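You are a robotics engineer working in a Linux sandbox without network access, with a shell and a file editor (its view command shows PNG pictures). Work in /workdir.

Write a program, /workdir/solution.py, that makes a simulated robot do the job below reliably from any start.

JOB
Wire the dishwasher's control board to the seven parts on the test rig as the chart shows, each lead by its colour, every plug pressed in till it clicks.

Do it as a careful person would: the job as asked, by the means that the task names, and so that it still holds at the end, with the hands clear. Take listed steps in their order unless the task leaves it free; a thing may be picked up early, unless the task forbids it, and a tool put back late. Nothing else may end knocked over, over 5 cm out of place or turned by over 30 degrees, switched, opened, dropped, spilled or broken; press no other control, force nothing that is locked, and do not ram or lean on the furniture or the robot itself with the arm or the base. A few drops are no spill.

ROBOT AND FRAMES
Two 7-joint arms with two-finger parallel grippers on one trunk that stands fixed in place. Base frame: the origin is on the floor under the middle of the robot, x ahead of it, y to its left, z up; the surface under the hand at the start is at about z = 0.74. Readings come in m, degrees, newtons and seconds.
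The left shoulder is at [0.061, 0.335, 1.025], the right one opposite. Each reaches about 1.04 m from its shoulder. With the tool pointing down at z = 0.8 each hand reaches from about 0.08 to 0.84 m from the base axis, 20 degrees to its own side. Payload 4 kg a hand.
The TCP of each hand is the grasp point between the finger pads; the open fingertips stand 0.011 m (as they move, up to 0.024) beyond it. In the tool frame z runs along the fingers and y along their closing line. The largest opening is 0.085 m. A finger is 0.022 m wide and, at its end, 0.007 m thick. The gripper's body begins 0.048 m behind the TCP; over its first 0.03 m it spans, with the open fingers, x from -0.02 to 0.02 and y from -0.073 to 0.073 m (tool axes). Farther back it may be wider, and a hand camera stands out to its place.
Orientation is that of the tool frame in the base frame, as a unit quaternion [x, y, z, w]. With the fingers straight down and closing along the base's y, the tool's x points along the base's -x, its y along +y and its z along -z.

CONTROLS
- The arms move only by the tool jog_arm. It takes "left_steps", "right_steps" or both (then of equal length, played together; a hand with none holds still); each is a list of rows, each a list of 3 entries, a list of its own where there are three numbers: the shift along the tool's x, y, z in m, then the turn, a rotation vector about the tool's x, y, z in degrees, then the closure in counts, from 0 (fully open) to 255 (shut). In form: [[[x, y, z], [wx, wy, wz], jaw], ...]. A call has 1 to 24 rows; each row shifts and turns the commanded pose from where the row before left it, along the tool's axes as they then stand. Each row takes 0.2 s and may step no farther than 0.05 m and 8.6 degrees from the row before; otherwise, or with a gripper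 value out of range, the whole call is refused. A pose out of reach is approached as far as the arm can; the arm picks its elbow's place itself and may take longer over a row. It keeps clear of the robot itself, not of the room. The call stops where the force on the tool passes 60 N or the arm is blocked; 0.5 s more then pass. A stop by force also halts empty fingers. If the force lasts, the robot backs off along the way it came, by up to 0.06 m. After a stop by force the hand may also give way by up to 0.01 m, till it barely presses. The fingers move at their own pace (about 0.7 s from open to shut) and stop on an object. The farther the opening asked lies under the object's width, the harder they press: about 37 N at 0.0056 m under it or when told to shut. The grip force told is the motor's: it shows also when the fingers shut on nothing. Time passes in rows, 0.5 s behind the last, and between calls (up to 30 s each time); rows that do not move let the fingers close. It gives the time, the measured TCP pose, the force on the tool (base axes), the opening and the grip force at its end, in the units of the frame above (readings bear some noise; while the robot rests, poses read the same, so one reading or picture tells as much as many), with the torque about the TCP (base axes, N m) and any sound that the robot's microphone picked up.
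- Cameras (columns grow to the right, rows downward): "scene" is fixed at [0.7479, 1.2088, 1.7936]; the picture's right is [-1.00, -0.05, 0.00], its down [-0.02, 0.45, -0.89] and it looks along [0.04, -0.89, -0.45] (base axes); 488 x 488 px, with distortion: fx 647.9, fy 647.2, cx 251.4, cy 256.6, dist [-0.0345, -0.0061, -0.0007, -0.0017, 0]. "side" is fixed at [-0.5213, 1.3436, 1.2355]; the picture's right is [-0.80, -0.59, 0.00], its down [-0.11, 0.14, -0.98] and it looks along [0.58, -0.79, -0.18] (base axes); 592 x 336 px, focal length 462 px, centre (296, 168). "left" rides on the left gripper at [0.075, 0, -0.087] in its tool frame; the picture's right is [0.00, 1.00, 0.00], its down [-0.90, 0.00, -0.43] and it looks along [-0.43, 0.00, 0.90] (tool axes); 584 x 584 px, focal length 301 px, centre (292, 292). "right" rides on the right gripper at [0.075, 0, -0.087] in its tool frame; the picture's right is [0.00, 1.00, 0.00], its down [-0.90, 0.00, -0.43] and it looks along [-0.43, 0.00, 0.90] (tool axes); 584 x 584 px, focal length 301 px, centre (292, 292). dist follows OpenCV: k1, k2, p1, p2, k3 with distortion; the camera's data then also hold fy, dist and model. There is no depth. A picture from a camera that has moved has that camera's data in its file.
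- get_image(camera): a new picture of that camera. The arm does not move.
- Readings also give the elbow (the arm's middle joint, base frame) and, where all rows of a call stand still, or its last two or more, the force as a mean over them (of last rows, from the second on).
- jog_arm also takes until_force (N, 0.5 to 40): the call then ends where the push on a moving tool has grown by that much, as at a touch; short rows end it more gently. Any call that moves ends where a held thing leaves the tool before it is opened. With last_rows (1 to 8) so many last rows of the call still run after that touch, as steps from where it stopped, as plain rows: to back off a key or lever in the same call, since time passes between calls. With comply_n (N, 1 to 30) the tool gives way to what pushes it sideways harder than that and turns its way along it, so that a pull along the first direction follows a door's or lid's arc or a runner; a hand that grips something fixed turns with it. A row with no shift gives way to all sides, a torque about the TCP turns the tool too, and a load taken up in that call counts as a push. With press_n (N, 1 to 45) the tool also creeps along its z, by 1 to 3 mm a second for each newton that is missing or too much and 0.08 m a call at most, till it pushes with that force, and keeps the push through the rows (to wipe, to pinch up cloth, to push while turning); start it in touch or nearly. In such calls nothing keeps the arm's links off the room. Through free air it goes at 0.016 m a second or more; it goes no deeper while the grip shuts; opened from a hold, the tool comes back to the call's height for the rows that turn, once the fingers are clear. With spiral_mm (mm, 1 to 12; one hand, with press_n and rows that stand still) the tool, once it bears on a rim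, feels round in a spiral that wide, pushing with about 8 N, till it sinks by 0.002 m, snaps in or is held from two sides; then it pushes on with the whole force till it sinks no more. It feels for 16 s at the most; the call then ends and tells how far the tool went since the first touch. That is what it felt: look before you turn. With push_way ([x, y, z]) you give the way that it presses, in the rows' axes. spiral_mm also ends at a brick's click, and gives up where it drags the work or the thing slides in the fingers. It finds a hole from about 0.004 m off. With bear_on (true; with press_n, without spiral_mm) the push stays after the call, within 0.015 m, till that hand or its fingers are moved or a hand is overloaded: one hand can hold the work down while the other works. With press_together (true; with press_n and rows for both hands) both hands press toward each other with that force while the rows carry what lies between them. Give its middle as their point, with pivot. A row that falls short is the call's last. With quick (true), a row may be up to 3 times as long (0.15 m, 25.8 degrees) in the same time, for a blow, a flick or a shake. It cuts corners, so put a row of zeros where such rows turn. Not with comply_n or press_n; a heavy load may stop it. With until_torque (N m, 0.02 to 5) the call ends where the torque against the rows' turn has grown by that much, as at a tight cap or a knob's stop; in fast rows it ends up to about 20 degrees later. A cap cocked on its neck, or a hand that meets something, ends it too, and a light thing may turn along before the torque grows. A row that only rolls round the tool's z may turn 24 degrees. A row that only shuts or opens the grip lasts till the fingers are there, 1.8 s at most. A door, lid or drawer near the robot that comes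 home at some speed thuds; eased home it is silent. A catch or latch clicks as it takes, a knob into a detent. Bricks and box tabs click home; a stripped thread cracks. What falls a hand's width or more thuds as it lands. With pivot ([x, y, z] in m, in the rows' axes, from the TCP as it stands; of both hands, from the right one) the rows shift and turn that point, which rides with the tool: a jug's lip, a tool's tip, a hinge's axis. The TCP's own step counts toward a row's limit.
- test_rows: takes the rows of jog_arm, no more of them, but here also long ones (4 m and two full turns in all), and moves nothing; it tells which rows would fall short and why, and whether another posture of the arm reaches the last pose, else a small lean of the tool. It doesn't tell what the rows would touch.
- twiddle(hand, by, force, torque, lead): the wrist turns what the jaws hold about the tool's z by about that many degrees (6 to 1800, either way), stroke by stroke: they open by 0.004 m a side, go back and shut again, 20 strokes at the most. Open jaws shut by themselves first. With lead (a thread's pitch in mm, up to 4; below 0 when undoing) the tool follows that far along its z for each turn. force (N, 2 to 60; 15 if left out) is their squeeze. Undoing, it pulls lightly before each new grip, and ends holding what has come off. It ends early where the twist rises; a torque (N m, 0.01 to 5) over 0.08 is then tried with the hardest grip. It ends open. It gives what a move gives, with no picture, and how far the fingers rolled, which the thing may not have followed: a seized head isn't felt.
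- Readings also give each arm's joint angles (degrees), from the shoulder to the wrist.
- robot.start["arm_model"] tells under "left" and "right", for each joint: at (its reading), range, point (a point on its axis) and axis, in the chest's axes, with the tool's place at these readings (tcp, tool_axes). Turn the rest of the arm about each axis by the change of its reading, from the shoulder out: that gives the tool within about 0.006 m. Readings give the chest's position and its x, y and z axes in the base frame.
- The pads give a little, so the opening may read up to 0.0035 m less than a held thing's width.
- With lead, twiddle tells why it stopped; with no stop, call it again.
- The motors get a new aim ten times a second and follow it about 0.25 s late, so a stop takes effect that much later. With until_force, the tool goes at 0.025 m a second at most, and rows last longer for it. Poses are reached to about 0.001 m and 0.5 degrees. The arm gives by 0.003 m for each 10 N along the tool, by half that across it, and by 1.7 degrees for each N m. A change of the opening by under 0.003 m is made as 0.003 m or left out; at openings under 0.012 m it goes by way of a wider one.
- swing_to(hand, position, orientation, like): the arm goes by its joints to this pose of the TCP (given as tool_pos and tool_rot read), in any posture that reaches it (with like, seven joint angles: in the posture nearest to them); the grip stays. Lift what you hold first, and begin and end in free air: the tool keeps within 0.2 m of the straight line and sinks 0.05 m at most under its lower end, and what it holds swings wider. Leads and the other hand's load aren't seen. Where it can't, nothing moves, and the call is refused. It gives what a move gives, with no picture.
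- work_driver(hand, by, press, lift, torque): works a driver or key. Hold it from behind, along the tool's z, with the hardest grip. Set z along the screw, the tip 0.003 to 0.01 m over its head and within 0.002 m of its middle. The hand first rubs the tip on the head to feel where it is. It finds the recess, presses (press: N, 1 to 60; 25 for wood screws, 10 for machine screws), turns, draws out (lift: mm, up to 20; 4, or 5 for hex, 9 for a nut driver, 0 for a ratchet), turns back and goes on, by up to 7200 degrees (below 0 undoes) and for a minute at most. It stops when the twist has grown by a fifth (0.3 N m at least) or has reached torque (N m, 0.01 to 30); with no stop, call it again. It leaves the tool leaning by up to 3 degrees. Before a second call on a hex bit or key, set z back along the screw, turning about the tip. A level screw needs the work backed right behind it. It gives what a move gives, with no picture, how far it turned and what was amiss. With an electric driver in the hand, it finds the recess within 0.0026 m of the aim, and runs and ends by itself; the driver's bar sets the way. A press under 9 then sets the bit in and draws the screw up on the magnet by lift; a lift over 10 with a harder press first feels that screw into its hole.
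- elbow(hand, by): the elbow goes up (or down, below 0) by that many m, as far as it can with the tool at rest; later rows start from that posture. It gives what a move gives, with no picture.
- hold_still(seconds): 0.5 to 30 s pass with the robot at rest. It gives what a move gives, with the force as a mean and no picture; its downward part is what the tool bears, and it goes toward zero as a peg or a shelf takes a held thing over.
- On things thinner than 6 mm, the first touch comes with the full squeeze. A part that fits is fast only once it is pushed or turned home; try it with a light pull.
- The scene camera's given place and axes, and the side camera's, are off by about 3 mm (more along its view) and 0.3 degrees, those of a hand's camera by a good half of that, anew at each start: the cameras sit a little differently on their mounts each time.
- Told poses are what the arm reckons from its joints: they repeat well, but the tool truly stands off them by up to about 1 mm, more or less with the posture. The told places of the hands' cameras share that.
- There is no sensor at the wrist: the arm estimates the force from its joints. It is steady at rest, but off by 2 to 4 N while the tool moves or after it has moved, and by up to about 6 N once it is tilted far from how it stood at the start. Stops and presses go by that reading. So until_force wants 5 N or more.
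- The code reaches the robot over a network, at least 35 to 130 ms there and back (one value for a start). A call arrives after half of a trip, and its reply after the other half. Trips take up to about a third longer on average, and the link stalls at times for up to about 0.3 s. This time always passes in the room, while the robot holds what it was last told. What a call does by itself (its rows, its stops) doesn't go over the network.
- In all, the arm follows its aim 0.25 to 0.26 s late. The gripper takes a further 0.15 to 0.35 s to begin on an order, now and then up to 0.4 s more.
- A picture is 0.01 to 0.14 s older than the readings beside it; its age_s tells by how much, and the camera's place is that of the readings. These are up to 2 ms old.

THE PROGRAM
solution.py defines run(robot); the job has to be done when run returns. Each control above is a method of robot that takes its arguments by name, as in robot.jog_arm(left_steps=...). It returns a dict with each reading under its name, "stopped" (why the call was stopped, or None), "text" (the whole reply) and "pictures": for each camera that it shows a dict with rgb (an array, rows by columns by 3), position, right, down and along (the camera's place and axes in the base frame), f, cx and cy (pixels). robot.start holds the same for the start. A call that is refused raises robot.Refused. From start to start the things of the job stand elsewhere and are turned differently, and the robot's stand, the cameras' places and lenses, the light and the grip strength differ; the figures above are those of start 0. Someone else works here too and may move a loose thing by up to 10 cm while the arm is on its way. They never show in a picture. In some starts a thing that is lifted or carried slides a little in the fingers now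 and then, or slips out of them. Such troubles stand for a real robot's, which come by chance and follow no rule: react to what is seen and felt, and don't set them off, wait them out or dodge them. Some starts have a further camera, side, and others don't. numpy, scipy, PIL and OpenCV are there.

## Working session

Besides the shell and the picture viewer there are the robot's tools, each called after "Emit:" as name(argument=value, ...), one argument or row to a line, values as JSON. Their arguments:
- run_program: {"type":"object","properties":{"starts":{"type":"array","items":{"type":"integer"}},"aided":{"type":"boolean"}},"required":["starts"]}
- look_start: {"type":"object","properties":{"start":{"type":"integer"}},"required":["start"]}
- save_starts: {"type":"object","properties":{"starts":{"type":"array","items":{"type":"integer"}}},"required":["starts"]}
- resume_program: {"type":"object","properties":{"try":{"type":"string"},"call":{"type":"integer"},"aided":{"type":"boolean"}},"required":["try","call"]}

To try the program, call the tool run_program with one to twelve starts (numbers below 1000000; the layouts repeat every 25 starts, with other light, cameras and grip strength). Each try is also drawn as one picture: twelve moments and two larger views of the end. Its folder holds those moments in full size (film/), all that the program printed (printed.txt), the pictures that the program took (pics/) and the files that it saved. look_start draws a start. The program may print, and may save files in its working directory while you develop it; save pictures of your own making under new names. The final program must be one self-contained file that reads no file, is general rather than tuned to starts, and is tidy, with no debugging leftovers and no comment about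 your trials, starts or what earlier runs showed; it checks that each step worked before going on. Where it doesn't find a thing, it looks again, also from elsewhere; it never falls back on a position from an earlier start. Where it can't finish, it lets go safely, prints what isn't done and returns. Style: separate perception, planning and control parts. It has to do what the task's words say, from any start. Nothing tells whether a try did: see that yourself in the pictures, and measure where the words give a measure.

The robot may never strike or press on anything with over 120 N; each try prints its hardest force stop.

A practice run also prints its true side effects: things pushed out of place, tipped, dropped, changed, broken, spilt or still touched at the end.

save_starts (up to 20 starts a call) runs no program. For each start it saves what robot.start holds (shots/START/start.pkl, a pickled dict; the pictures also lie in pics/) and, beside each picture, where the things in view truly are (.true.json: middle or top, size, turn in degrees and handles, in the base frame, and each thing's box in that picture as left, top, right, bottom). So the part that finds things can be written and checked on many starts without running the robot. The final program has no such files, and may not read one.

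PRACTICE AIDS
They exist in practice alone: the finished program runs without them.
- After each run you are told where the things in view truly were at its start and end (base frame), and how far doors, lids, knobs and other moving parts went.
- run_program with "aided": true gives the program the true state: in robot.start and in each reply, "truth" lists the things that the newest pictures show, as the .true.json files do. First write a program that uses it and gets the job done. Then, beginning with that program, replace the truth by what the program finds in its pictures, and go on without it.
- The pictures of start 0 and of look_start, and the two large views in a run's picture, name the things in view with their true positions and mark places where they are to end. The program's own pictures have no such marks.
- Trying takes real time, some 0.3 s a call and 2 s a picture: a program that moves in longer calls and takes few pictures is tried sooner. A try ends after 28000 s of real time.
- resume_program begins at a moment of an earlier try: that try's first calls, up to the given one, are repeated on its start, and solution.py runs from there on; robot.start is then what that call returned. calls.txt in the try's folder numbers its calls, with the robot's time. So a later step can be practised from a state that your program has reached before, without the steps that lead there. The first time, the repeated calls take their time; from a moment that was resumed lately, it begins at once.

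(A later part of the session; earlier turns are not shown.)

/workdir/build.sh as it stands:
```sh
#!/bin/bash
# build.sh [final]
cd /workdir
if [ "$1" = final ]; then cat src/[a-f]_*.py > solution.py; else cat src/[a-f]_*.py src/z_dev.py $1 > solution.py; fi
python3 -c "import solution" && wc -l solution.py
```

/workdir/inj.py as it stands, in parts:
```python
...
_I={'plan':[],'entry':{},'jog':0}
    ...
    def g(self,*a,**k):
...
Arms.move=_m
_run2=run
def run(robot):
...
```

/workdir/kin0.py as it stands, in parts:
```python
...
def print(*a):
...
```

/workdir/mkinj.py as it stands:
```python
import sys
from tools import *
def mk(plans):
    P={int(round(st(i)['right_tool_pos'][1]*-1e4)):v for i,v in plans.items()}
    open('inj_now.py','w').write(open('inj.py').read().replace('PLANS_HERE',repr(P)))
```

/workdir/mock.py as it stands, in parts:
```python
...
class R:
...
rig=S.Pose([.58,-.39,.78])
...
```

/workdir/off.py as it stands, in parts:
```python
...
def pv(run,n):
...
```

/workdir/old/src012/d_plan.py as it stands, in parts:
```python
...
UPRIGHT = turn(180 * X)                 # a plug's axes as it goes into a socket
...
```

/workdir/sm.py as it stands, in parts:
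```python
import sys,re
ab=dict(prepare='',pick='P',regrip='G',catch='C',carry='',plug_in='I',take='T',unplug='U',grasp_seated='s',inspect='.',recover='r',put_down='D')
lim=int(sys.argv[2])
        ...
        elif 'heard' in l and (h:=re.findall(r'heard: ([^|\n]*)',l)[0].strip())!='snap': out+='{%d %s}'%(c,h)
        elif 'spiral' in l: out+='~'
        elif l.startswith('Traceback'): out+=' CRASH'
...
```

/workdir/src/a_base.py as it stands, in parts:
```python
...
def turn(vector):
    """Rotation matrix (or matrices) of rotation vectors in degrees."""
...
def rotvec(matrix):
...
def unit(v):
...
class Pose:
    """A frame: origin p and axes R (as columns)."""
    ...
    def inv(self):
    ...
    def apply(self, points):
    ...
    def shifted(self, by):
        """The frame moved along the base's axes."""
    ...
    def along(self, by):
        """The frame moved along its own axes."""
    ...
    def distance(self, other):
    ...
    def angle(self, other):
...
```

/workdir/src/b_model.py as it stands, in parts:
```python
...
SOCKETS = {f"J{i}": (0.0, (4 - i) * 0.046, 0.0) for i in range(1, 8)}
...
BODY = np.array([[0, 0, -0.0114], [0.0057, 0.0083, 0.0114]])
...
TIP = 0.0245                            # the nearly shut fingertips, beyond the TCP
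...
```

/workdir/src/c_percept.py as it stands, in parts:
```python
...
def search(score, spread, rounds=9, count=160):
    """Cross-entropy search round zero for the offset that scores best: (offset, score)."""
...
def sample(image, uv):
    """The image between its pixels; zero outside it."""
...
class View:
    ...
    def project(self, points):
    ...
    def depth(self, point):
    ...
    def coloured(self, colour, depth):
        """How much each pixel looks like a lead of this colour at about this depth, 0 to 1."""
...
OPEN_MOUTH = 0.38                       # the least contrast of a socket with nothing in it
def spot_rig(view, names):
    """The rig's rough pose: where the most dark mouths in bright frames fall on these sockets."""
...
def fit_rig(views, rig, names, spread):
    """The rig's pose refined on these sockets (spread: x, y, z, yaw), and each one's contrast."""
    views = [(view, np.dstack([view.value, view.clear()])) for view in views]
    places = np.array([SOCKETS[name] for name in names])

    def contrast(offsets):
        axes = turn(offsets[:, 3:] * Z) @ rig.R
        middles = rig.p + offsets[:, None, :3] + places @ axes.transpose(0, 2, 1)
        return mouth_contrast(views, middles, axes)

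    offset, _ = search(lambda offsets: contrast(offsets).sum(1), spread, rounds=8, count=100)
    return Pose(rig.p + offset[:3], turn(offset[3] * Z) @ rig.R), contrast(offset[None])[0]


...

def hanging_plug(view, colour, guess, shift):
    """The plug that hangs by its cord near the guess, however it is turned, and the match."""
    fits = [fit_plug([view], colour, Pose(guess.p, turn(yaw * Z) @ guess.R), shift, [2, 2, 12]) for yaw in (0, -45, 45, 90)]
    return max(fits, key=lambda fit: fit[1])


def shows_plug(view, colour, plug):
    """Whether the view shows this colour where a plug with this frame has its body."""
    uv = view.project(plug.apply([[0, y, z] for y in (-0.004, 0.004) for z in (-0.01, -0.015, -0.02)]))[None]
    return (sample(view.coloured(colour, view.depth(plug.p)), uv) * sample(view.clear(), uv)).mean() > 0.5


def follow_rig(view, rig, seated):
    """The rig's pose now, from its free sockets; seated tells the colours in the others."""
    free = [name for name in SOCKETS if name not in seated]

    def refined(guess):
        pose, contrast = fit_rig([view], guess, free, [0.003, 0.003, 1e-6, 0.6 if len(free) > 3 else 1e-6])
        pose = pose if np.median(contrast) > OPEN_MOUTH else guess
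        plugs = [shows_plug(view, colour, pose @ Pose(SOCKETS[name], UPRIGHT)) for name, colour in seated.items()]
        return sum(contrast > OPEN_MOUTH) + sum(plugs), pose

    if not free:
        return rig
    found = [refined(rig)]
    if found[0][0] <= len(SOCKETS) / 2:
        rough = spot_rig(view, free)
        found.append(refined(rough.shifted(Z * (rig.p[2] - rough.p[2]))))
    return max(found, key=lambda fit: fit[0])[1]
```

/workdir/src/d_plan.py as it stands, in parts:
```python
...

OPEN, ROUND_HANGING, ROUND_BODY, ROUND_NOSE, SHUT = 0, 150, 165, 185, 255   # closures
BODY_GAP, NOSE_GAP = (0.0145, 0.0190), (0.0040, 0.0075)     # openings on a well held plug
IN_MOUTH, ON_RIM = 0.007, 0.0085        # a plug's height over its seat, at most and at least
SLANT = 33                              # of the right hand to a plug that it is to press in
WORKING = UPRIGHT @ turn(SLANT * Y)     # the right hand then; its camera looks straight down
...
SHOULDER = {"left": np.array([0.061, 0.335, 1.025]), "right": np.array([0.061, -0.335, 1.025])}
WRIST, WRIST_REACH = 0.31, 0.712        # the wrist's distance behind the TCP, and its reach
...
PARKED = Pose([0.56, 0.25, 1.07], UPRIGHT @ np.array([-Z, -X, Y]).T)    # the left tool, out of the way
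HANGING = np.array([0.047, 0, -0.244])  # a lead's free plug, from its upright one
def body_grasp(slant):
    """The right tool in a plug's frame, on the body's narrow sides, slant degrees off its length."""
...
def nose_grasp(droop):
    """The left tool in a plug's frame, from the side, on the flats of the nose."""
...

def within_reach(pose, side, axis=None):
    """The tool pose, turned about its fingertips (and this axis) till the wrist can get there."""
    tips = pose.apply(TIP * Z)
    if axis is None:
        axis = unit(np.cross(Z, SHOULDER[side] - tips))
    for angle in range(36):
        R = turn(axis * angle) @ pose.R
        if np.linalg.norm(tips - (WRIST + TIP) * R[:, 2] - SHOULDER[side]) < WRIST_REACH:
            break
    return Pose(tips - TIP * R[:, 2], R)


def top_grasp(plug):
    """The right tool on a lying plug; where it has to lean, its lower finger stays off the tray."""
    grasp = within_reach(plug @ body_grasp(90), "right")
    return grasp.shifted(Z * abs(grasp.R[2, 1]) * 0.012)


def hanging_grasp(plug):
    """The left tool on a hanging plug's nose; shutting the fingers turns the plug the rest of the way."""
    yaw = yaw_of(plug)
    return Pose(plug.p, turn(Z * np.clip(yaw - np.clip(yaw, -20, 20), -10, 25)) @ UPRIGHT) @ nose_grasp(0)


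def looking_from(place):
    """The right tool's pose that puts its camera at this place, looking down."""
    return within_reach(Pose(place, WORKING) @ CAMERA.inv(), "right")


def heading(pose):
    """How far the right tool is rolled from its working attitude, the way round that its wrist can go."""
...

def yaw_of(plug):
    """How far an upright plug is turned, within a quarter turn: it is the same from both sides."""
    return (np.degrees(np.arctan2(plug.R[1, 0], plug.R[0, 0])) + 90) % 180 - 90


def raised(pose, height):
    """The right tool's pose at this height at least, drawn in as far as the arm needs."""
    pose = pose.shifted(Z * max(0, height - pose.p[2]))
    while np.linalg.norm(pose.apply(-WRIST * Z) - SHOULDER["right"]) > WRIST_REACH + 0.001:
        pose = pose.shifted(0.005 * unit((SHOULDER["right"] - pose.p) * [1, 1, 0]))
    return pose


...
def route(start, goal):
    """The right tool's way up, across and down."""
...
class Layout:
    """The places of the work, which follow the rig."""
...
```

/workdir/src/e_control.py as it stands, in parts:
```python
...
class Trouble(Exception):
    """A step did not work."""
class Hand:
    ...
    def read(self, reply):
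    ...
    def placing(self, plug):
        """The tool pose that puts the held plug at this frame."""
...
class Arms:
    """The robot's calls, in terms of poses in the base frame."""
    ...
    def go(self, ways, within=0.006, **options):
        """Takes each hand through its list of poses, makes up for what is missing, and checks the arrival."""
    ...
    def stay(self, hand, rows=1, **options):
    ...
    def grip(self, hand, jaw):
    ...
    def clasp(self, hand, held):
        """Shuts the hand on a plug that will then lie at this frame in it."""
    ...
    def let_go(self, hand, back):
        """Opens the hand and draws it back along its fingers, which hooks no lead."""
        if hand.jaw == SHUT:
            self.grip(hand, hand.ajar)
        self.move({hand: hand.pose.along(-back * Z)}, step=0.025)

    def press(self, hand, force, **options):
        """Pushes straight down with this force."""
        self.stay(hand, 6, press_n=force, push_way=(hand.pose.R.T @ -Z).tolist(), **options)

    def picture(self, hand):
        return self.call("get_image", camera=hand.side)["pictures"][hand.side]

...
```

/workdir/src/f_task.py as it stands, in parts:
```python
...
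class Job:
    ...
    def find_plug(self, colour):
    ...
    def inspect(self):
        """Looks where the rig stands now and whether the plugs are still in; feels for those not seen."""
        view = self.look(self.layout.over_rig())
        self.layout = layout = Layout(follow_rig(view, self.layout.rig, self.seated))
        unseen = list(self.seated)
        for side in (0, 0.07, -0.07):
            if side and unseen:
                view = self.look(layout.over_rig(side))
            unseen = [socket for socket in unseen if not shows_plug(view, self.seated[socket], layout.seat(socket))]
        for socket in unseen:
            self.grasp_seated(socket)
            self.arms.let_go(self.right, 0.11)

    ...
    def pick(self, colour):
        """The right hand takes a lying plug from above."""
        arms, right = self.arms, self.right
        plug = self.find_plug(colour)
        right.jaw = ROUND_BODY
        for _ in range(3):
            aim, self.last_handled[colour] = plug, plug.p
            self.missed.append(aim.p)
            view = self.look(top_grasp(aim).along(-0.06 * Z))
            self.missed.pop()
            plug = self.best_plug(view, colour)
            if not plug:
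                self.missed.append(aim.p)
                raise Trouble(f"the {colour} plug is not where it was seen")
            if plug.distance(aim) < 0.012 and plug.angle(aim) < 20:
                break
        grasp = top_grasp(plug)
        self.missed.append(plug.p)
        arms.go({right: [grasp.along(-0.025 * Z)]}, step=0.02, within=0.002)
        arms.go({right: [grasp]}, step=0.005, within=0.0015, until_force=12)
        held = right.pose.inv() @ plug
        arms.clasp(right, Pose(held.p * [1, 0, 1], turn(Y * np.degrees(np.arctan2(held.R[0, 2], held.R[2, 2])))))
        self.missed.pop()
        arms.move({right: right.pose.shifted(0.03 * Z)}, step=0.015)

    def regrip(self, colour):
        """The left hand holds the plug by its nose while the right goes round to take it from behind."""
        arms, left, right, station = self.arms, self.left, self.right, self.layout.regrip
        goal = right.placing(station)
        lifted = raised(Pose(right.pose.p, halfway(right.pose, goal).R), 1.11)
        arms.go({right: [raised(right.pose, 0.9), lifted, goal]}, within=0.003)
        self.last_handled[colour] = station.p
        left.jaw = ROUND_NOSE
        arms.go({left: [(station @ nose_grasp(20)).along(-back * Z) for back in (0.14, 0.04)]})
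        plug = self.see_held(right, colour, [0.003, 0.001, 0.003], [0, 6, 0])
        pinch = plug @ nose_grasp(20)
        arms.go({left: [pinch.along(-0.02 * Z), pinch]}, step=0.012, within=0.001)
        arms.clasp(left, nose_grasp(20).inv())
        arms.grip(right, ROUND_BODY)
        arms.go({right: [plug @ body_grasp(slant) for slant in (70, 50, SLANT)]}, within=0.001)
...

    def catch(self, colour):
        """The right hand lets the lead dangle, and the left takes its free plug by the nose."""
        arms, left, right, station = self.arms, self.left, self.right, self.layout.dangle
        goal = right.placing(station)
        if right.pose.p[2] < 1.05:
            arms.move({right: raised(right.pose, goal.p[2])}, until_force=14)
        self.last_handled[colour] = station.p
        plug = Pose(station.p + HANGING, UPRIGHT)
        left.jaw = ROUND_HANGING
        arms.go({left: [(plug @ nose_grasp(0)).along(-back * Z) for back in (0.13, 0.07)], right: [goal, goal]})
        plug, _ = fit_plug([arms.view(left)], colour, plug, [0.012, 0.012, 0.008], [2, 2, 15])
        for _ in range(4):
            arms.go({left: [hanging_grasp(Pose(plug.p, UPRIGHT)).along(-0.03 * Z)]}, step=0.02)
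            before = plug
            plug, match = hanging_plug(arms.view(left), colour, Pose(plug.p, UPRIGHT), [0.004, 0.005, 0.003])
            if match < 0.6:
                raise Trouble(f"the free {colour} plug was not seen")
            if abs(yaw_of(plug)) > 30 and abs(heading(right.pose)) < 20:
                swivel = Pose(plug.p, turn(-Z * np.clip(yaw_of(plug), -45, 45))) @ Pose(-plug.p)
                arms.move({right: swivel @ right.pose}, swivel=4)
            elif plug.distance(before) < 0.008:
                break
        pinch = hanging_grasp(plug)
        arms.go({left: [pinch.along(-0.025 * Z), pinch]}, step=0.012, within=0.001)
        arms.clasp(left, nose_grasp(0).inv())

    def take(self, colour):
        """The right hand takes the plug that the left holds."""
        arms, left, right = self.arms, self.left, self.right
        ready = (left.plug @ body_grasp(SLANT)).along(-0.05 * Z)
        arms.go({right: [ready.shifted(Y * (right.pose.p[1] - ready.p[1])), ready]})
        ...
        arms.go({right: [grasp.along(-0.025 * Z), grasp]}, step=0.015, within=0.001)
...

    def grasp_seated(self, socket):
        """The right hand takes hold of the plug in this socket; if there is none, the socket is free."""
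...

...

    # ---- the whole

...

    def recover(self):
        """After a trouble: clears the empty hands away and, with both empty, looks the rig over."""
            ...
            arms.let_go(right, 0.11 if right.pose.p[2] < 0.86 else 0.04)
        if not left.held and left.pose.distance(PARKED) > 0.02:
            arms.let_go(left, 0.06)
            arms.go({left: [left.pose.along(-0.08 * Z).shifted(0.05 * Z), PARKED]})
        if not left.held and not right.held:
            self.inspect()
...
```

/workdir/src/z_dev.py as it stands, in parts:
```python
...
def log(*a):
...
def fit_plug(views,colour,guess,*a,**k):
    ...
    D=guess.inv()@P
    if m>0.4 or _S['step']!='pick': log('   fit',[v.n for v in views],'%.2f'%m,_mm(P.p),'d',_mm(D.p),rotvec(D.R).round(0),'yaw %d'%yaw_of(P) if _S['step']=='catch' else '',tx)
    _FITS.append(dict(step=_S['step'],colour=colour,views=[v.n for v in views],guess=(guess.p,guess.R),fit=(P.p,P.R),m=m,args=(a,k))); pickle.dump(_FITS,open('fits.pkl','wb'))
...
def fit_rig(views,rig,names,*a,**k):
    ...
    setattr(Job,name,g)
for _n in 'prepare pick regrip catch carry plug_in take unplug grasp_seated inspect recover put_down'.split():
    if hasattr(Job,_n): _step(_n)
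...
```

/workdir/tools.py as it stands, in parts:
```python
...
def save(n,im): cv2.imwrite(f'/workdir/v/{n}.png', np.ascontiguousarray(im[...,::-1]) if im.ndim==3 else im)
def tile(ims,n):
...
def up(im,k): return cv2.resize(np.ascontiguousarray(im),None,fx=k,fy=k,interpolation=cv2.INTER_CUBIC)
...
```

View /workdir/v/a.png

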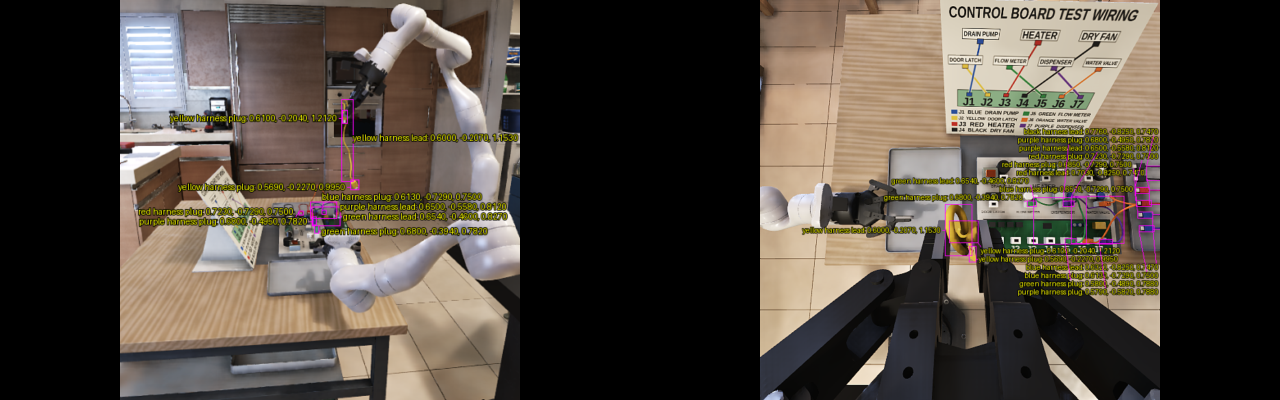

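```bash
cd /workdir && ls runs/014_start9/film | tr '\n' ' '; python3 -c "
from tools import *
import glob
fs=[f for f in sorted(glob.glob('runs/014_start9/film/*')) if 345<int(f.split('_')[-1][:-5])<430]
print(fs)
ims=[up(cv2.imread(f)[:,120:520,::-1],1.5) for f in fs]
from off import *
ims+=[(pv('014_start9',n).rgb*255).astype(np.uint8) for n in (38,39)]
save('a',tile(ims,3))"; cat kin0.py | head -60
```

```text
00_0s.png 01_41s.png 02_87s.png 03_124s.png 04_181s.png 05_278s.png 06_393s.png 07_602s.png 08_723s.png 09_845s.png 10_1046s.png 11_1199s.png ['runs/014_start9/film/06_393s.png']
class Kin:
    def __init__(s,start,side):
        m=start['arm_model'][side]
        C=np.array(start['chest axes'],float).T; c=np.array(start['chest position'],float)
        s.at=np.array(m['at']); s.lim=np.array(m['range'])
        s.pt=np.array(m['point'])@C.T+c; s.ax=np.array(m['axis'])@C.T; s.ax/=np.linalg.norm(s.ax,axis=1)[:,None]
        s.tcp=C@np.array(m['tcp'])+c; s.tR=C@np.array(m['tool_axes']).T
        s.K=np.array([[[0,-a[2],a[1]],[a[2],0,-a[0]],[-a[1],a[0],0]] for a in s.ax]); s.K2=s.K@s.K
    def fk(s,q):
        "q: (n,7) -> tcp (n,3), R (n,3,3), joint points (n,7,3), axes (n,7,3)"
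        d=np.radians(q-s.at); n=len(q)
        R=np.broadcast_to(np.eye(3),(n,3,3)); t=np.zeros((n,3)); P=np.empty((n,7,3)); A=np.empty((n,7,3))
        for j in range(7):
            P[:,j]=R@s.pt[j]+t; A[:,j]=R@s.ax[j]
            R=R@(np.eye(3)+np.sin(d[:,j])[:,None,None]*s.K[j]+(1-np.cos(d[:,j]))[:,None,None]*s.K2[j])
            t=P[:,j]-R@s.pt[j]
        return R@s.tcp+t,R@s.tR,P,A
    def ik(s,p,R,q,margin=3,it=60):
        q=np.array(q,float); lo,hi=s.lim[:,0]+margin,s.lim[:,1]-margin
        q=np.clip(q,lo,hi)
        for i in range(it):
            t,Q,P,A=s.fk(q)
            e=np.concatenate([p-t,0.3*Rot.from_matrix(R@Q.transpose(0,2,1)).as_rotvec()],1)
            err=np.linalg.norm(e,axis=1)
            if err.max()<1e-4: break
            J=np.concatenate([np.cross(A,t[:,None]-P),0.3*A],2).transpose(0,2,1)
            for k in range(2):
                dq=(J.transpose(0,2,1)@np.linalg.solve(J@J.transpose(0,2,1)+(1e-5+0.02*err**2)[:,None,None]*np.eye(6),e[...,None]))[...,0]
                stuck=((q<=lo)&(dq<0))|((q>=hi)&(dq>0))
                J=J*~stuck[:,None,:]
            dq=np.degrees(dq); dq/=np.maximum(1,np.abs(dq).max(1)/25)[:,None]
            q=np.clip(q+dq,lo,hi)
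        return q,err
RNG=np.random.default_rng(0)
def postures(K,p,R,n=150,margin=3):
    q0=RNG.uniform(K.lim[:,0],K.lim[:,1],(n,7))
    q,e=K.ik(np.array(p,float),R,q0,margin)
    return q[e<1e-3]
def swing(a,p,R,like=None):
    K=Kin(a.r.start if 'arm_model' in a.r.start else START,a.side)
    if like is None:
        q=np.vstack([postures(K,p,R,margin=10),postures(K,p,R,40)])
        _,_,P,_=K.fk(q)
        m=np.minimum(q-K.lim[:,0],K.lim[:,1]-q).min(1)
        c=np.abs(q-a.q).sum(1)/100+np.maximum(0,25-m)/8+np.maximum(0,1.2-P[:,3,2])*10
        like=q[np.argmin(c)]
    rep=a.take(a.r.swing_to(hand=a.side,position=list(map(float,p)),orientation=Rot.from_matrix(R).as_quat().tolist(),like=list(map(float,like))))
    print('swing',a.side,np.array(p),'err',(a.p-p)*1e3,'like',np.round(like),'q',a.q,rep['stopped'],rep['time_s'])
    return rep
CAMR=np.array([[0,1,0],[-0.902,0,-0.432],[-0.432,0,0.902]]).T
def look_at(c,t,roll=0):
    "camera at c looking at t; roll 0: camera above the gripper"
    al=np.array(t,float)-c; al/=np.linalg.norm(al); r=np.cross(al,[0,0,1.]); r/=np.linalg.norm(r); d=np.cross(al,r)
    R=np.array([r,d,al]).T@rz(roll)@CAMR.T
    return np.array(c)-R@CAMP,R
def plugs(rep,col): 
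    return [t for t in rep['truth'] if t['name'].startswith(col)]
Z=np.array([0,0,1.])
def graspR(n,a):
    a=np.radians(a); z=np.sin(a)*n-np.cos(a)*Z; x=-np.cos(a)*n-np.sin(a)*Z
```

View /workdir/v/a.png

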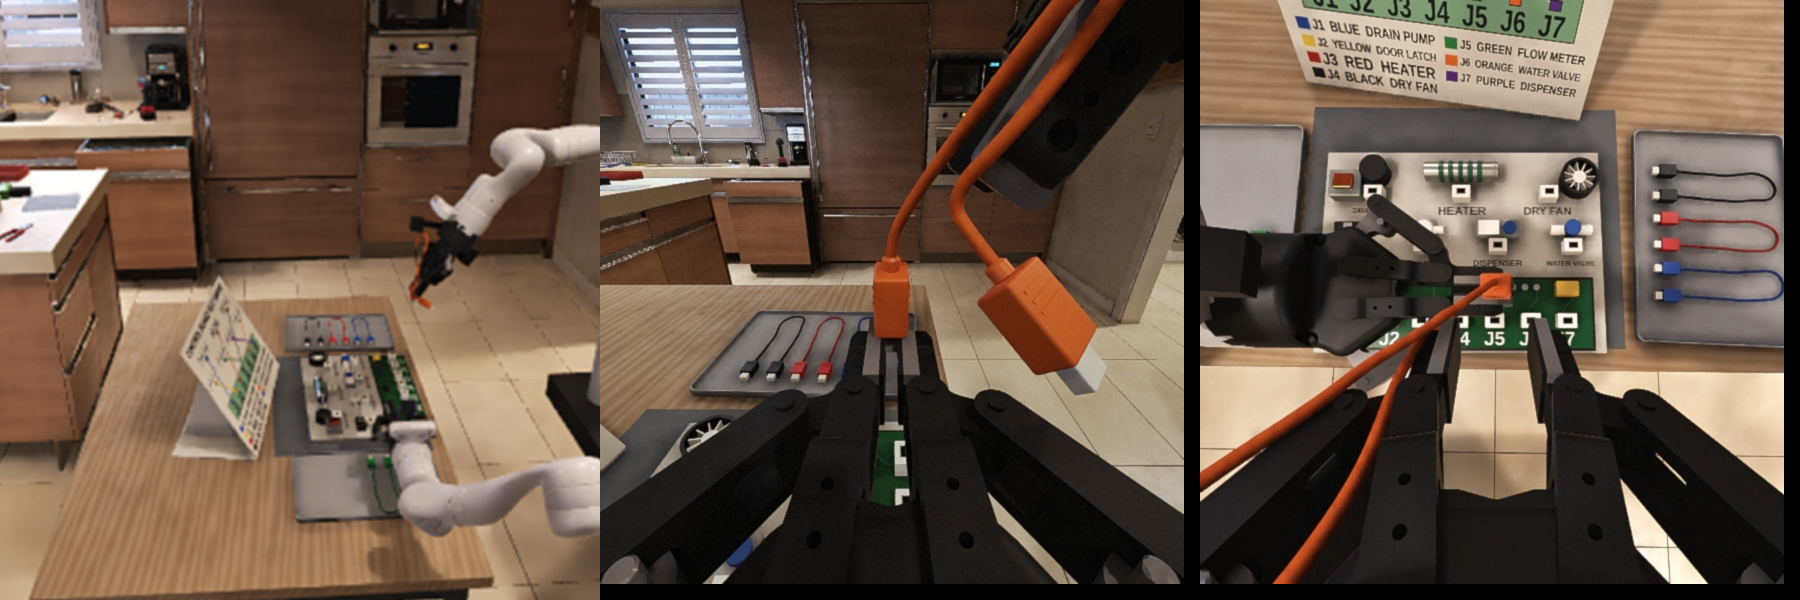

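```bash
cd /workdir && cat > t4.py <<'E'
import re,numpy as np
num=lambda s:np.array([float(x) for x in re.findall(r'-?\d+\.?\d*',s)])
for run in ['014_start5','014_start19','014_start24','014_start2']:
    L=open(f'runs/{run}/log.txt').read().split('== ')
    for i,b in enumerate(L):
        if not b.startswith('take'): continue
        m=re.search(r'inhand l (\[[^\]]*\])',b); f=re.search(r'fit \[[^\]]*\] ([\d.]+) \[[^\]]*\] d (\[[^\]]*\]) (\[[^\]]*\]) +vs truth (\[[^\]]*\]) tilt (\d+)',b)
        if not m or not f: continue
        r=re.search(r'inhand r (\[[^\]]*\])',L[i+2])
        fs=re.findall(r'mv r 255 .*? f (\[[^\]]*\]) gap ([\d.]+)',b)
        print(run[9:],b.split()[1][:3],'L',num(m[1]),'m',f[1],'d',num(f[2]),'rx',num(f[3])[0],'err',num(f[4]),'tilt',f[5],'R',r and num(r[1]),fs[0][1])
E
python3 t4.py | sed -E 's/ +/ /g; s/\[ /[/g'
```

```text
5 pur L [0.1 1.2 -0.3] m 0.63 d [0.3 -1.5 -0.5] rx 4.0 err [0.2 2.2 0.1] tilt 5 R [0.2 0.8 1.4] 0.0176
5 gre L [-0.2 1.1 -0.2] m 0.61 d [-0. -2.5 -0.6] rx 5.0 err [0.1 2.9 0.4] tilt 5 R [0. 0.2 2.5] 0.0176
5 yel L [0. 4.3 -0.3] m 0.64 d [0.4 5. 0.1] rx -6.0 err [0.4 0.1 -0.5] tilt 4 R [-1.5 -0. 0.4] 0.0171
5 blu L [-0.4 -1.4 -1.2] m 0.73 d [0.4 -2.1 -0.1] rx 5.0 err [0.8 0.1 -1.1] tilt 5 R [-0.5 0.2 -0.7] 0.0168
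5 red L [0.6 -2.3 -0.2] m 0.68 d [0.3 -3.3 -0.6] rx 6.0 err [-0.3 0.2 0.3] tilt 5 R [0.6 0.4 -0.4] 0.0171
5 bla L [0.3 -3.3 -2. ] m 0.33 d [0.1 -0.9 -0.2] rx -2.0 err [0.1 -2.2 -1.8] tilt 4 R None 0.0176
19 pur L [-0.6 0.8 0.6] m 0.72 d [0.6 -0.7 0.4] rx 1.0 err [0.2 1.4 0.2] tilt 5 R [-1.4 -0.3 0.8] 0.0177
19 gre L [-0.4 -0.9 0.2] m 0.65 d [0.2 -2.5 -0.1] rx 1.0 err [0.7 1.4 0.3] tilt 5 R [-0.7 0.5 2.6] 0.0177
19 yel L [0. 5.2 -0.4] m 0.69 d [0.6 6.3 0.3] rx -8.0 err [0.6 -0.1 -0.7] tilt 4 R [-2. 0.2 -0. ] 0.0177
19 blu L [-0.8 -1.3 -0.4] m 0.79 d [0.2 -2.5 -0.2] rx 5.0 err [1. 0.6 -0.3] tilt 3 R [-0.7 0.8 0.8] 0.0173
19 red L [-0.5 -0.2 -0.1] m 0.67 d [0.3 -0.2 -0.6] rx 1.0 err [-0.2 -0.2 -0.5] tilt 5 R [-0.2 0.3 -0.6] 0.0177
24 pur L [-1. 5.7 0.6] m 0.76 d [0.2 3.8 0.1] rx 2.0 err [1.2 1.6 0.5] tilt 4 R [-1. 0.5 2.1] 0.0176
24 gre L [-1. 2.9 0.2] m 0.74 d [0.3 2.3 0. ] rx -0.0 err [1.3 0.7 0.2] tilt 4 R [-0.7 -0. 1.2] 0.0173
24 yel L [-0.5 4.7 0.5] m 0.75 d [-0. 2.1 -0.6] rx 3.0 err [0.5 1.2 1.1] tilt 4 R [-0.2 0.6 3.1] 0.0176
24 blu L [-0.7 -0.4 0.5] m 0.79 d [0.3 -0.8 -0.2] rx 6.0 err [0. -0.4 0.7] tilt 5 R [-0.2 -0.5 0.8] 0.0173
24 red L [0.1 -0.9 0.6] m 0.80 d [0.4 -1.3 -0.6] rx 7.0 err [0.3 -0.4 1.2] tilt 5 R [-1.2 -0.2 -0.4] 0.0173
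24 bla L [-0.8 -3.4 -1.2] m 0.33 d [0.1 -0.3 1. ] rx -4.0 err [-93.3 105.8 147.7] tilt 1 R None 0.0173
2 pur L [0.1 1. -1.2] m 0.73 d [0.8 -0.1 -1.6] rx 0.0 err [0.6 1. 0.3] tilt 4 R [-1.3 0.2 0.3] 0.0176
2 gre L [0.3 2.4 1.5] m 0.72 d [0.3 1.3 0.6] rx 4.0 err [-0. 0.6 0.9] tilt 2 R [0.3 0.2 1. ] 0.0176
2 yel L [0.3 2.7 0.3] m 0.69 d [0.7 3.7 0.3] rx -7.0 err [0.4 -0.2 -0.1] tilt 4 R [-0.5 0.1 0.5] 0.0172
2 blu L [0.7 1. 0.3] m 0.76 d [0.7 1.3 0.8] rx 2.0 err [-0.1 -0.5 -0.5] tilt 2 R [0.5 -0.1 -1.1] 0.0172
2 red L [0.2 0.2 -0.2] m 0.68 d [0.6 -0.6 -0.3] rx 7.0 err [0.4 -0.1 0.1] tilt 5 R [-0.8 0.5 0.1] 0.0172
```

```bash
cd /workdir && cp -r src old/src014
python3 - <<'E'
import re
def sub(f,a,b,n=1):
    s=open(f).read(); assert s.count(a)>=1,(f,a); open(f,'w').write(s.replace(a,b) if n==0 else s.replace(a,b,n))
def between(f,a,b,new):
    s=open(f).read(); i=s.index(a); j=s.index(b,i) if b else len(s); open(f,'w').write(s[:i]+new+s[j:])
open('ed.py','w').write('''
def sub(f,a,b,n=1):
    f='/workdir/src/'+f; s=open(f).read(); assert s.count(a)>=1,(f,a); open(f,'w').write(s.replace(a,b) if n==0 else s.replace(a,b,n))
def between(f,a,b,new):
    f='/workdir/src/'+f; s=open(f).read(); i=s.index(a); j=s.index(b,i) if b else len(s); open(f,'w').write(s[:i]+new+s[j:])
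''')
E
python3 - <<'E'
from ed import *
P='c_percept.py'
sub(P,'''    offset, _ = search(lambda offsets: contrast(offsets).sum(1), spread, rounds=8, count=100)''',
'''    offset, _ = search(lambda o: contrast(o).sum(1) - 0.1 * ((o / spread) ** 2).sum(1), spread, rounds=8, count=100)''')
between(P,'def hanging_plug','def shows_plug','''def spot_in_space(views, colour, middle, reach, count):
    """The places, within this reach of the middle, where all the views show a lump of this colour."""
    points = middle + np.stack(np.meshgrid(*(np.arange(-r, r, 0.004) for r in reach), indexing="ij"), -1)
    votes = 1.0
    for view in views:
        scale = view.f / view.depth(middle)
        seen = view.coloured(colour, view.depth(middle)) * view.clear()
        lumps = cv2.GaussianBlur(seen, (0, 0), 0.0035 * scale) - 0.7 * cv2.GaussianBlur(seen, (0, 0), 0.012 * scale)
        votes = votes * np.maximum(sample(lumps, view.project(points)), 0)
    found = []
    while len(found) < count and votes.max() > 0.15 ** len(views):
        found.append(points[np.unravel_index(votes.argmax(), votes.shape)])
        votes[np.linalg.norm(points - found[-1], axis=-1) < 0.018] = 0
    return found


def hanging_plug(views, colour, expected):
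    """The plug that hangs by its cord somewhere about this place, however it is turned; or None."""
    middle = expected - BODY[0]
    places = [middle] + spot_in_space(views, colour, middle, (0.13, 0.09, 0.08), 6 if colour == "black" else 2)
    fits = [fit_plug(views, colour, Pose(place, turn(yaw * Z) @ UPRIGHT).along(-BODY[0]), [0.003] * 3, [16, 16, 20])
            for place in places for yaw in (0, -60, 60)]
    plug, match = fit_plug(views, colour, max(fits, key=lambda fit: fit[1])[0], [0.0015] * 3, [6, 6, 10])
    return plug if match > 0.5 else None


''')
between(P,'def follow_rig',None,'''def follow_rig(view, rig, seated):
    """The rig's pose now, from its free sockets; seated tells the colours in the others."""
    free = [name for name in SOCKETS if name not in seated]
    clear = view.clear()

    def in_sight(pose, names):
        return [name for name in names if sample(clear, view.project(pose.apply([[SOCKETS[name]]]))).all()]

    def refined(pose):
        mouths, names = 0, in_sight(pose, free)
        if names:
            fitted, contrast = fit_rig([view], pose, names, [0.003, 0.003, 1e-6, 0.6 if len(names) > 3 else 1e-6])
            if np.median(contrast) > OPEN_MOUTH:
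                pose, mouths = fitted, sum(contrast > OPEN_MOUTH)
        plugs = sum(shows_plug(view, colour, pose @ Pose(SOCKETS[name], UPRIGHT)) for name, colour in seated.items())
        return mouths + plugs, pose

    found = [refined(rig)]
    if free and found[0][0] <= len(in_sight(rig, SOCKETS)) / 2:
        rough = spot_rig(view, free)
        agreeing, pose = refined(rough.shifted(Z * (rig.p[2] - rough.p[2])))
        found.append((agreeing - 2, pose))
    return max(found, key=lambda fit: fit[0])[1]
''')
D='d_plan.py'
sub(D,'''OPEN, ROUND_HANGING, ROUND_BODY, ROUND_NOSE, SHUT = 0, 150, 165, 185, 255   # closures''','''OPEN, ROUND_HANGING, ROUND_BODY, ROUND_NOSE, ROUND_CORD, SHUT = 0, 150, 165, 185, 227, 255  # closures''')
sub(D,'''IN_MOUTH, ON_RIM = 0.007, 0.0085        # a plug's height over its seat, at most and at least
''','''SUNK = 0.006                            # a plug at most this high over its seat stands in the socket
''')
between(D,'def within_reach','def top_grasp','''def reaches(pose, side):
    return np.linalg.norm(pose.apply(-WRIST * Z) - SHOULDER[side]) < WRIST_REACH


def within_reach(pose, side, axis=None):
    """The tool pose, turned about its fingertips (and this axis) till the wrist can get there."""
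    tips = pose.apply(TIP * Z)
    if axis is None:
        axis = unit(np.cross(Z, SHOULDER[side] - tips))
    leaning = [Pose(tips, turn(axis * angle) @ pose.R).along(-TIP * Z) for angle in range(36)]
    return next((lean for lean in leaning if reaches(lean, side)), leaning[-1])


''')
between(D,'def hanging_grasp','def looking_from','''def facing_left(plug):
    """Of a plug's two frames, half a turn apart, the one whose y points away from the left hand."""
    return plug if plug.R[1, 1] < 0 else plug @ Pose(R=turn(180 * Z))


def hanging_grasp(plug):
    """The left tool on a hanging plug's nose."""
    return within_reach(facing_left(plug).along(0.001 * Z) @ nose_grasp(0), "left", Z)


def presenting(plug, place, tool):
    """The shift and swivel of the right tool that bring the plug hanging from it to this place,
    turned as the left hand can take it best, and higher if that has to come from below."""
    def option(yaw):
        turned = facing_left(Pose(R=turn(yaw * Z) @ plug.R))
        from_below = max(0, turned.R[2, 1] - 0.1)
        move = Pose(place + Z * 0.26 * from_below, turn(yaw * Z)) @ Pose(-plug.p)
        cost = turned.angle(Pose(R=turn(8 * Z) @ UPRIGHT)) + 30 * from_below + 0.1 * abs(yaw) + 22 * (yaw != 0)
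        return cost + 200 * (abs(heading(move @ tool)) > 80 or not reaches(move @ tool, "right")), move

    return min(map(option, range(-90, 91, 10)), key=lambda o: o[0])[1]


''')
between(D,'def yaw_of','def raised','')
sub(D,'''    while np.linalg.norm(pose.apply(-WRIST * Z) - SHOULDER["right"]) > WRIST_REACH + 0.001:''','''    while not reaches(pose, "right"):''')
C='e_control.py'
sub(C,"        if hand.jaw == SHUT:","        if hand.jaw > hand.ajar:")
between(C,'    def press(','    def picture','''    def press(self, hand, force, lean=0.0, **options):
        """Pushes down with this force; leaning it towards the shoulder makes up for the arm's give."""
        way = unit(lean * unit((SHOULDER[hand.side] - hand.pose.p) * [1, 1, 0]) - Z)
        self.stay(hand, 6, press_n=force, push_way=(hand.pose.R.T @ way).tolist(), **options)

''')
T='f_task.py'
sub(T,"        plug = self.find_plug(colour)\n        right.jaw","        disturbed = colour in self.last_handled\n        plug = self.find_plug(colour)\n        right.jaw")
sub(T,'''        arms.move({right: right.pose.shifted(0.03 * Z)}, step=0.015)
''','''        arms.move({right: right.pose.shifted(0.03 * Z)}, step=0.015)
        if disturbed:
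            self.lift()

    def lift(self):
        """Lifts a lead that may be caught on something, and leaves it where it was if it is."""
        arms, right = self.arms, self.right
        start = right.pose
        try:
            arms.move({right: raised(start, 1.12)}, until_force=12)
        except Trouble:
            if right.held:
                arms.move({right: start})
                arms.let_go(right, 0.08)
            raise
''')
between(T,'    def catch(','    def take(','''    def dangle(self):
        """Lets the lead hang from the right hand; if it comes from below, tipping the hand topples its loop."""
        right, station = self.right, self.layout.dangle
        way = [station]
        if right.pose.p[2] < 1.05:
            self.lift()
            way.insert(0, Pose(station.p + [0, 0.03, 0.06], turn([55, 35, 0]) @ UPRIGHT))
        self.arms.go({right: [right.placing(plug) for plug in way]})

    def catch(self, colour):
        """The left hand takes the dangling lead's free plug by the nose."""
        arms, left, right = self.arms, self.left, self.right
        self.dangle()
        expected = self.last_handled[colour] = place = self.layout.dangle.p + HANGING
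        left.jaw = ROUND_HANGING
        for last in (False, False, True):
            views = []
            for yaw in (25, 0):
                arms.go({left: [(Pose(expected, turn(yaw * Z) @ UPRIGHT) @ nose_grasp(0)).along(-0.08 * Z)]})
                views.append(arms.view(left))
            plug = hanging_plug(views, colour, expected)
            if not plug:
                raise Trouble(f"the free {colour} plug was not seen")
            move = presenting(plug, place, right.pose)
            if last or (move @ plug).distance(plug) < 0.025 and move.angle(Pose()) < 1:
                break
            arms.move({right: move @ right.pose}, step=0.02, swivel=4)
            expected = move.apply(plug.p)
        arms.go({left: [hanging_grasp(plug).along(-back * Z) for back in (0.07, 0.03)]})
        plug, _ = fit_plug(views + [arms.view(left)], colour, plug, [0.001] * 3, [3, 3, 6])
        pinch = hanging_grasp(plug)
        arms.go({left: [pinch]}, step=0.012, within=0.001)
        arms.clasp(left, pinch.inv() @ Pose(plug.p, pinch.R @ nose_grasp(0).R.T))

''')
between(T,'    def grasp_seated','    # ---- the whole','''    def grasp_in(self, socket):
        """The right hand takes hold of the plug in this socket; if there is none, the socket is free."""
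        arms, right = self.arms, self.right
        grasp = self.layout.seat(socket) @ body_grasp(SLANT)
        right.jaw = ROUND_BODY
        if right.pose.distance(grasp) > 0.04:
            arms.go({right: route(right.pose, grasp.shifted(0.035 * Z))})
        arms.go({right: [grasp]}, step=0.005, within=0.0015, until_force=12)
        right.held = body_grasp(SLANT).inv()
        arms.grip(right, SHUT)
        if right.gap < BODY_GAP[0]:
            self.seated.pop(socket, None)

    def unplug(self, socket):
        """Pulls the plug out of this socket."""
        self.grasp_in(socket)
        out = self.right.placing(self.layout.seat(socket).shifted(0.03 * Z))
        self.seated.pop(socket, None)
        self.arms.go({self.right: [out]}, step=0.005)

    # ---- plugging in

    def carry(self, socket):
        """Brings the right hand's plug over its socket; the left follows with the other plug, or parks."""
        arms, left, right = self.arms, self.left, self.right
        for _ in range(2):
            seat = self.layout.seat(socket)
            above = right.placing(seat.along([-0.02, 0, -0.1]))
            if left.held:
                hover = within_reach(left.placing(Pose(seat.p + [-0.09, 0.105, 0.15], UPRIGHT)), "left", Z)
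                if right.pose.p[2] > 1.05:
                    arms.move({left: left.pose.shifted(0.1 * Z), right: right.pose.shifted([0, -0.09, -0.04])})
                arms.go({left: [hover.shifted(0.05 * Z), hover], right: [above.shifted(0.06 * Z), above]})
            else:
                self.park()
                arms.go({right: [above]})
            self.layout = Layout(follow_rig(arms.view(right), self.layout.rig, self.seated))
            if self.layout.seat(socket).distance(seat) < 0.01:
                break

    def plug_in(self, colour, socket):
        """Feels the plug into the socket and presses till it clicks."""
        arms, right = self.arms, self.right
        seat = self.layout.seat(socket)
        for spiral in (4, 6, 8):
            arms.go({right: [right.placing(seat.shifted(0.03 * Z))]}, step=0.025)
            arms.go({right: [right.placing(seat.shifted(0.014 * Z))]}, step=0.01, within=0.001)
            clicks = arms.clicks
            arms.press(right, 35, spiral_mm=spiral)
            if arms.clicks == clicks:
                arms.press(right, 30, lean=0.25)
                arms.press(right, 2, lean=0.25)
            if arms.clicks == clicks and right.plug.p[2] - seat.p[2] < SUNK:
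                self.press_home(seat)
                if arms.clicks == clicks:
                    arms.grip(right, ROUND_BODY)
                    self.unplug(socket)
            if arms.clicks > clicks:
                self.seated[socket] = colour
                arms.let_go(right, 0.11)
                return
        raise Trouble(f"no click at {socket}")

    def press_home(self, seat):
        """Presses on the back of a plug that stands in its socket, where it cannot slide in the fingers."""
        arms, right = self.arms, self.right
        arms.grip(right, ROUND_BODY)
        arms.go({right: [seat.along([0.009, 0, -0.031]) @ body_grasp(SLANT)]}, step=0.01, within=0.001)
        arms.grip(right, ROUND_CORD)
        for force in (30, 45, 2):
            arms.press(right, force, lean=0.25)

''')
sub(T,'self.grasp_seated(socket)','self.grasp_in(socket)')
sub(T,'''        if not left.held and left.pose.distance(PARKED) > 0.02:
            arms.let_go(left, 0.06)
            arms.go({left: [left.pose.along(-0.08 * Z).shifted(0.05 * Z), PARKED]})
''','''        if not left.held:
            self.park()
''')
sub(T,'''    def recover(self):''','''    def park(self):
        """Takes the empty left hand out of the way."""
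        left = self.left
        if left.pose.distance(PARKED) > 0.02:
            if left.jaw == SHUT:
                self.arms.let_go(left, 0.06)
            self.arms.go({left: [left.pose.along(-0.08 * Z).shifted(0.05 * Z), PARKED]})

    def recover(self):''')
Zd='z_dev.py'
sub(Zd,"'yaw %d'%yaw_of(P) if _S['step']=='catch' else ''","'rv %s'%rotvec(facing_left(P).R@UPRIGHT.T).round(0) if _S['step']=='catch' else ''")
sub(Zd,"if m>0.4 or _S['step']!='pick': log(","if (m>0.4 or _S['step']!='pick') and not (_S['step']=='catch' and a[1][0]>10): log(")
sub(Zd,'grasp_seated inspect','grasp_in press_home lift inspect')
E
sed -i "s/grasp_seated='s'/grasp_in='s',press_home='H',lift='L'/; s/elif 'spiral' in l: out+='~'/elif \"'press_n': 30\" in l: out+='~'/" sm.py; ./build.sh; cat mock.py
```

```text
1138 solution.py
# kinematic smoke test: python3 mock.py N  (random misses, drops, failed looks)
import sys,os,random,numpy as np
sys.path.insert(0,'/workdir'); import solution as S
from tools import *
from scipy.spatial.transform import Rotation as Ro
os.makedirs('/tmp/mock',exist_ok=True); os.chdir('/tmp/mock')
class R:
    class Refused(Exception): pass
    def __init__(s,seed,p):
        s.start=st(0); s.r=random.Random(seed); s.p=p; s.t=0; s.low=9
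        s.P={h:S.Pose(s.start[h+'_tool_pos'],Ro.from_quat(s.start[h+'_tool_rot']).as_matrix()) for h in('left','right')}; s.g={'left':.085,'right':.085}; s.j={'left':0,'right':0}
    def rep(s,stop=None,text=''):
        d=dict(stopped=stop,text=text,time_s=round(s.t,1))
        for h in s.P: d.update({h+'_tool_pos':s.P[h].p,h+'_tool_rot':Ro.from_matrix(s.P[h].R).as_quat(),h+'_finger_gap':s.g[h],h+'_wrist_force':[0,0,0],h+'_joint angles':[0]*7})
        return d
    def swing_to(s,hand,position,orientation,like=None): s.P[hand]=S.Pose(position,Ro.from_quat(orientation).as_matrix()); return s.rep()
    def get_image(s,camera): return dict(text='',stopped=None,pictures={camera:dict(s.start['pictures'][camera],rgb=np.zeros((20,20,3),np.uint8))})
    def jog_arm(s,left_steps=None,right_steps=None,**k):
        stop=None; text=''
        assert not(left_steps and right_steps) or len(left_steps)==len(right_steps)
        for h,rows in(('left',left_steps),('right',right_steps)):
            if rows is None: continue
            assert 0<len(rows)<=24; s.t+=.2*len(rows)+.6
            for a,w,j in rows:
                assert np.linalg.norm(a)<=.05 and np.linalg.norm(w)<=8.6
                s.P[h]=s.P[h]@S.Pose(a,S.turn(w))
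                if j!=s.j[h]: s.j[h]=j; s.g[h]=(0 if s.r.random()<s.p*2 else .006 if h=='left' else .0168) if j==255 else .085*(1-j/255)
                s.low=min(s.low,s.P[h].apply([0,0,.0245])[2])
            if s.j[h]==255 and s.g[h]>0 and s.r.random()<s.p/3: s.g[h]=0; stop='the held thing left the tool'
            if k.get('press_n',0)==10: s.P[h]=s.P[h].shifted([0,0,-s.r.choice([.004,.0085,.0085])])
            if k.get('press_n',0)>30 and s.r.random()>s.p*4: text='heard: snap'
        if s.r.random()<s.p/20: stop='blocked'
        return s.rep(stop,text)
class V:
    n=0
    def __init__(s,*a): pass
rig=S.Pose([.58,-.39,.78])
S.View=V; S.camera_offset=lambda p:np.zeros(3); S.spot_rig=lambda *a:rig; S.fit_rig=lambda *a:(rig,np.ones(14)); S.follow_rig=lambda v,r,*a,**k:r
def fp(v,c,g,*a,**k): return g,1.0
S.fit_plug=fp
for seed in range(int(sys.argv[1])):
    r=R(seed,[0,.03,.1][min(seed,1+seed%2)])
    S.shows_plug=lambda *a:r.r.random()>r.p*3
    S.lying_plugs=lambda v,c,*a,**k:[] if r.r.random()<r.p*3 else [S.lying([.68,-.1,.75],-90) if c in'yellow green purple orange' else S.lying([.68,-.66,.75],90)]
    S.hanging_plug=lambda v,c,g,*a:(S.Pose(g.p,S.turn(S.Z*r.r.choice([10,20,-60]))@g.R),1.0)
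    out=[]; S.print=lambda *a:out.append(a[0])
    (getattr(S,'_run',S.run))(r); 
    print(seed,'t',int(r.t),'low %.3f'%r.low,'troubles',sum('lead:' in o for o in out),[o[:40] for o in out if 'lead:' not in o][:2])
```

```bash
cd /workdir && grep _PLANS= inj_now.py; python3 - <<'E'
from ed import *
T='f_task.py'; D='d_plan.py'
sub(T,"        arms.clasp(left, pinch.inv() @ Pose(plug.p, pinch.R @ nose_grasp(0).R.T))\n","        arms.clasp(left, CATCH.inv())\n")
sub(T,'''        pinch = hanging_grasp(plug)
        arms.go({left: [pinch]}, step=0.012, within=0.001)''','''        arms.go({left: [hanging_grasp(plug)]}, step=0.012, within=0.001)''')
sub(T,"UPRIGHT) @ nose_grasp(0)).along(-0.08 * Z)","UPRIGHT) @ CATCH).along(-0.08 * Z)")
sub(D,"facing_left(plug).along(0.001 * Z) @ nose_grasp(0)","facing_left(plug) @ CATCH")
sub(D,"def reaches(","CATCH = Pose(0.001 * Z) @ nose_grasp(0)  # on a hanging plug, with a little more room\n\n\ndef reaches(")
between(T,'    def dangle(','    def catch(','''    def dangle(self):
        """Lets the lead hang from the right hand; one that has been bent is tipped, to topple its loop."""
        right, station = self.right, self.layout.dangle
        way = [station]
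        if right.plug.angle(self.layout.regrip) > 10:
            self.park()
            self.lift()
            way.insert(0, Pose(station.p + [0, 0.03, 0.06], turn([55, 35, 0]) @ UPRIGHT))
        self.arms.go({right: [right.placing(plug) for plug in way]})

''')
s=open('mock.py').read()
s=s.replace("""S.hanging_plug=lambda v,c,g,*a:(S.Pose(g.p,S.turn(S.Z*r.r.choice([10,20,-60]))@g.R),1.0)""","""S.hanging_plug=lambda v,c,g,*a:None if r.r.random()<r.p*2 else S.Pose(g+[r.r.choice([0,0,.04]),0,0],S.turn([r.r.choice([0,0,35,-35]),r.r.choice([0,30]),r.r.choice([10,20,-60])])@S.UPRIGHT)""")
s=s.replace("k.get('press_n',0)==10","k.get('spiral_mm')").replace("[.004,.0085,.0085]","[.004,.01,.01]")
open('mock.py','w').write(s)
s=open('inj.py').read()
s=s.replace("_run2=run","""_press=Arms.press
def _p(s,hand,force,**k):
    for it in _I['plan']:
        if it[0]==_S['colour'] and it[1]=='weak' and (_S['step']!='press_home' or it[2]>0):
            if _S['step']=='press_home' and force==2: _I['plan'][_I['plan'].index(it)]=(it[0],'done',0,0,0)
            force=min(force,12)
    _press(s,hand,force,**k)
Arms.press=_p
_run2=run""")
open('inj.py','w').write(s)
E
./build.sh && python3 mock.py 7
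```

```text
_PLANS={5544: [('purple', 'carry', 2, 2, 'r'), ('green', 'regrip', 1, 3, 'r'), ('blue', 'carry', 1, 2, 'l'), ('black', 'carry', 2, 2, 'r')], 4650: [('purple', 'catch', 1, 2, 'r'), ('orange', 'carry', 1, 2, 'r'), ('yellow', 'carry', 2, 2, 'r'), ('blue', 'regrip', 1, 2, 'r'), ('red', 'regrip', 1, 3, 'r')]}
1141 solution.py
0 t 544 low 0.746 troubles 0 []
1 t 805 low 0.746 troubles 12 []
2 t 709 low 0.746 troubles 6 []
3 t 1299 low 0.746 troubles 33 ['Not done: the red lead is not plugged in', 'Not done: the black lead is not plugged ']
4 t 736 low 0.746 troubles 5 []
5 t 1305 low 0.746 troubles 36 ['Not done: the blue lead is not plugged i', 'Not done: the red lead is not plugged in']
6 t 900 low 0.746 troubles 12 []
```

```bash
cd /workdir && python3 -c "
from mkinj import mk
mk({0:[('purple','carry',2,3,'r'),('orange','weak',0,0,0),('green','regrip',1,3,'r'),('yellow','weak',1,0,0),('blue','carry',1,2,'l'),('black','carry',2,3,'r')],
9:[('orange','carry',1,2,'r'),('yellow','carry',2,3,'r'),('red','take',1,1,'l'),('black','carry',1,2,'r')],
7:[('purple','weak',0,0,0),('orange','take',1,1,'l'),('green','carry',1,2,'l'),('blue','carry',2,3,'r'),('red','catch',1,1,'r')]})" && ./build.sh inj_now.py && python3 mock.py 2
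```

```text
1177 solution.py
0 t 544 low 0.746 troubles 0 []
1 t 805 low 0.746 troubles 12 []
```

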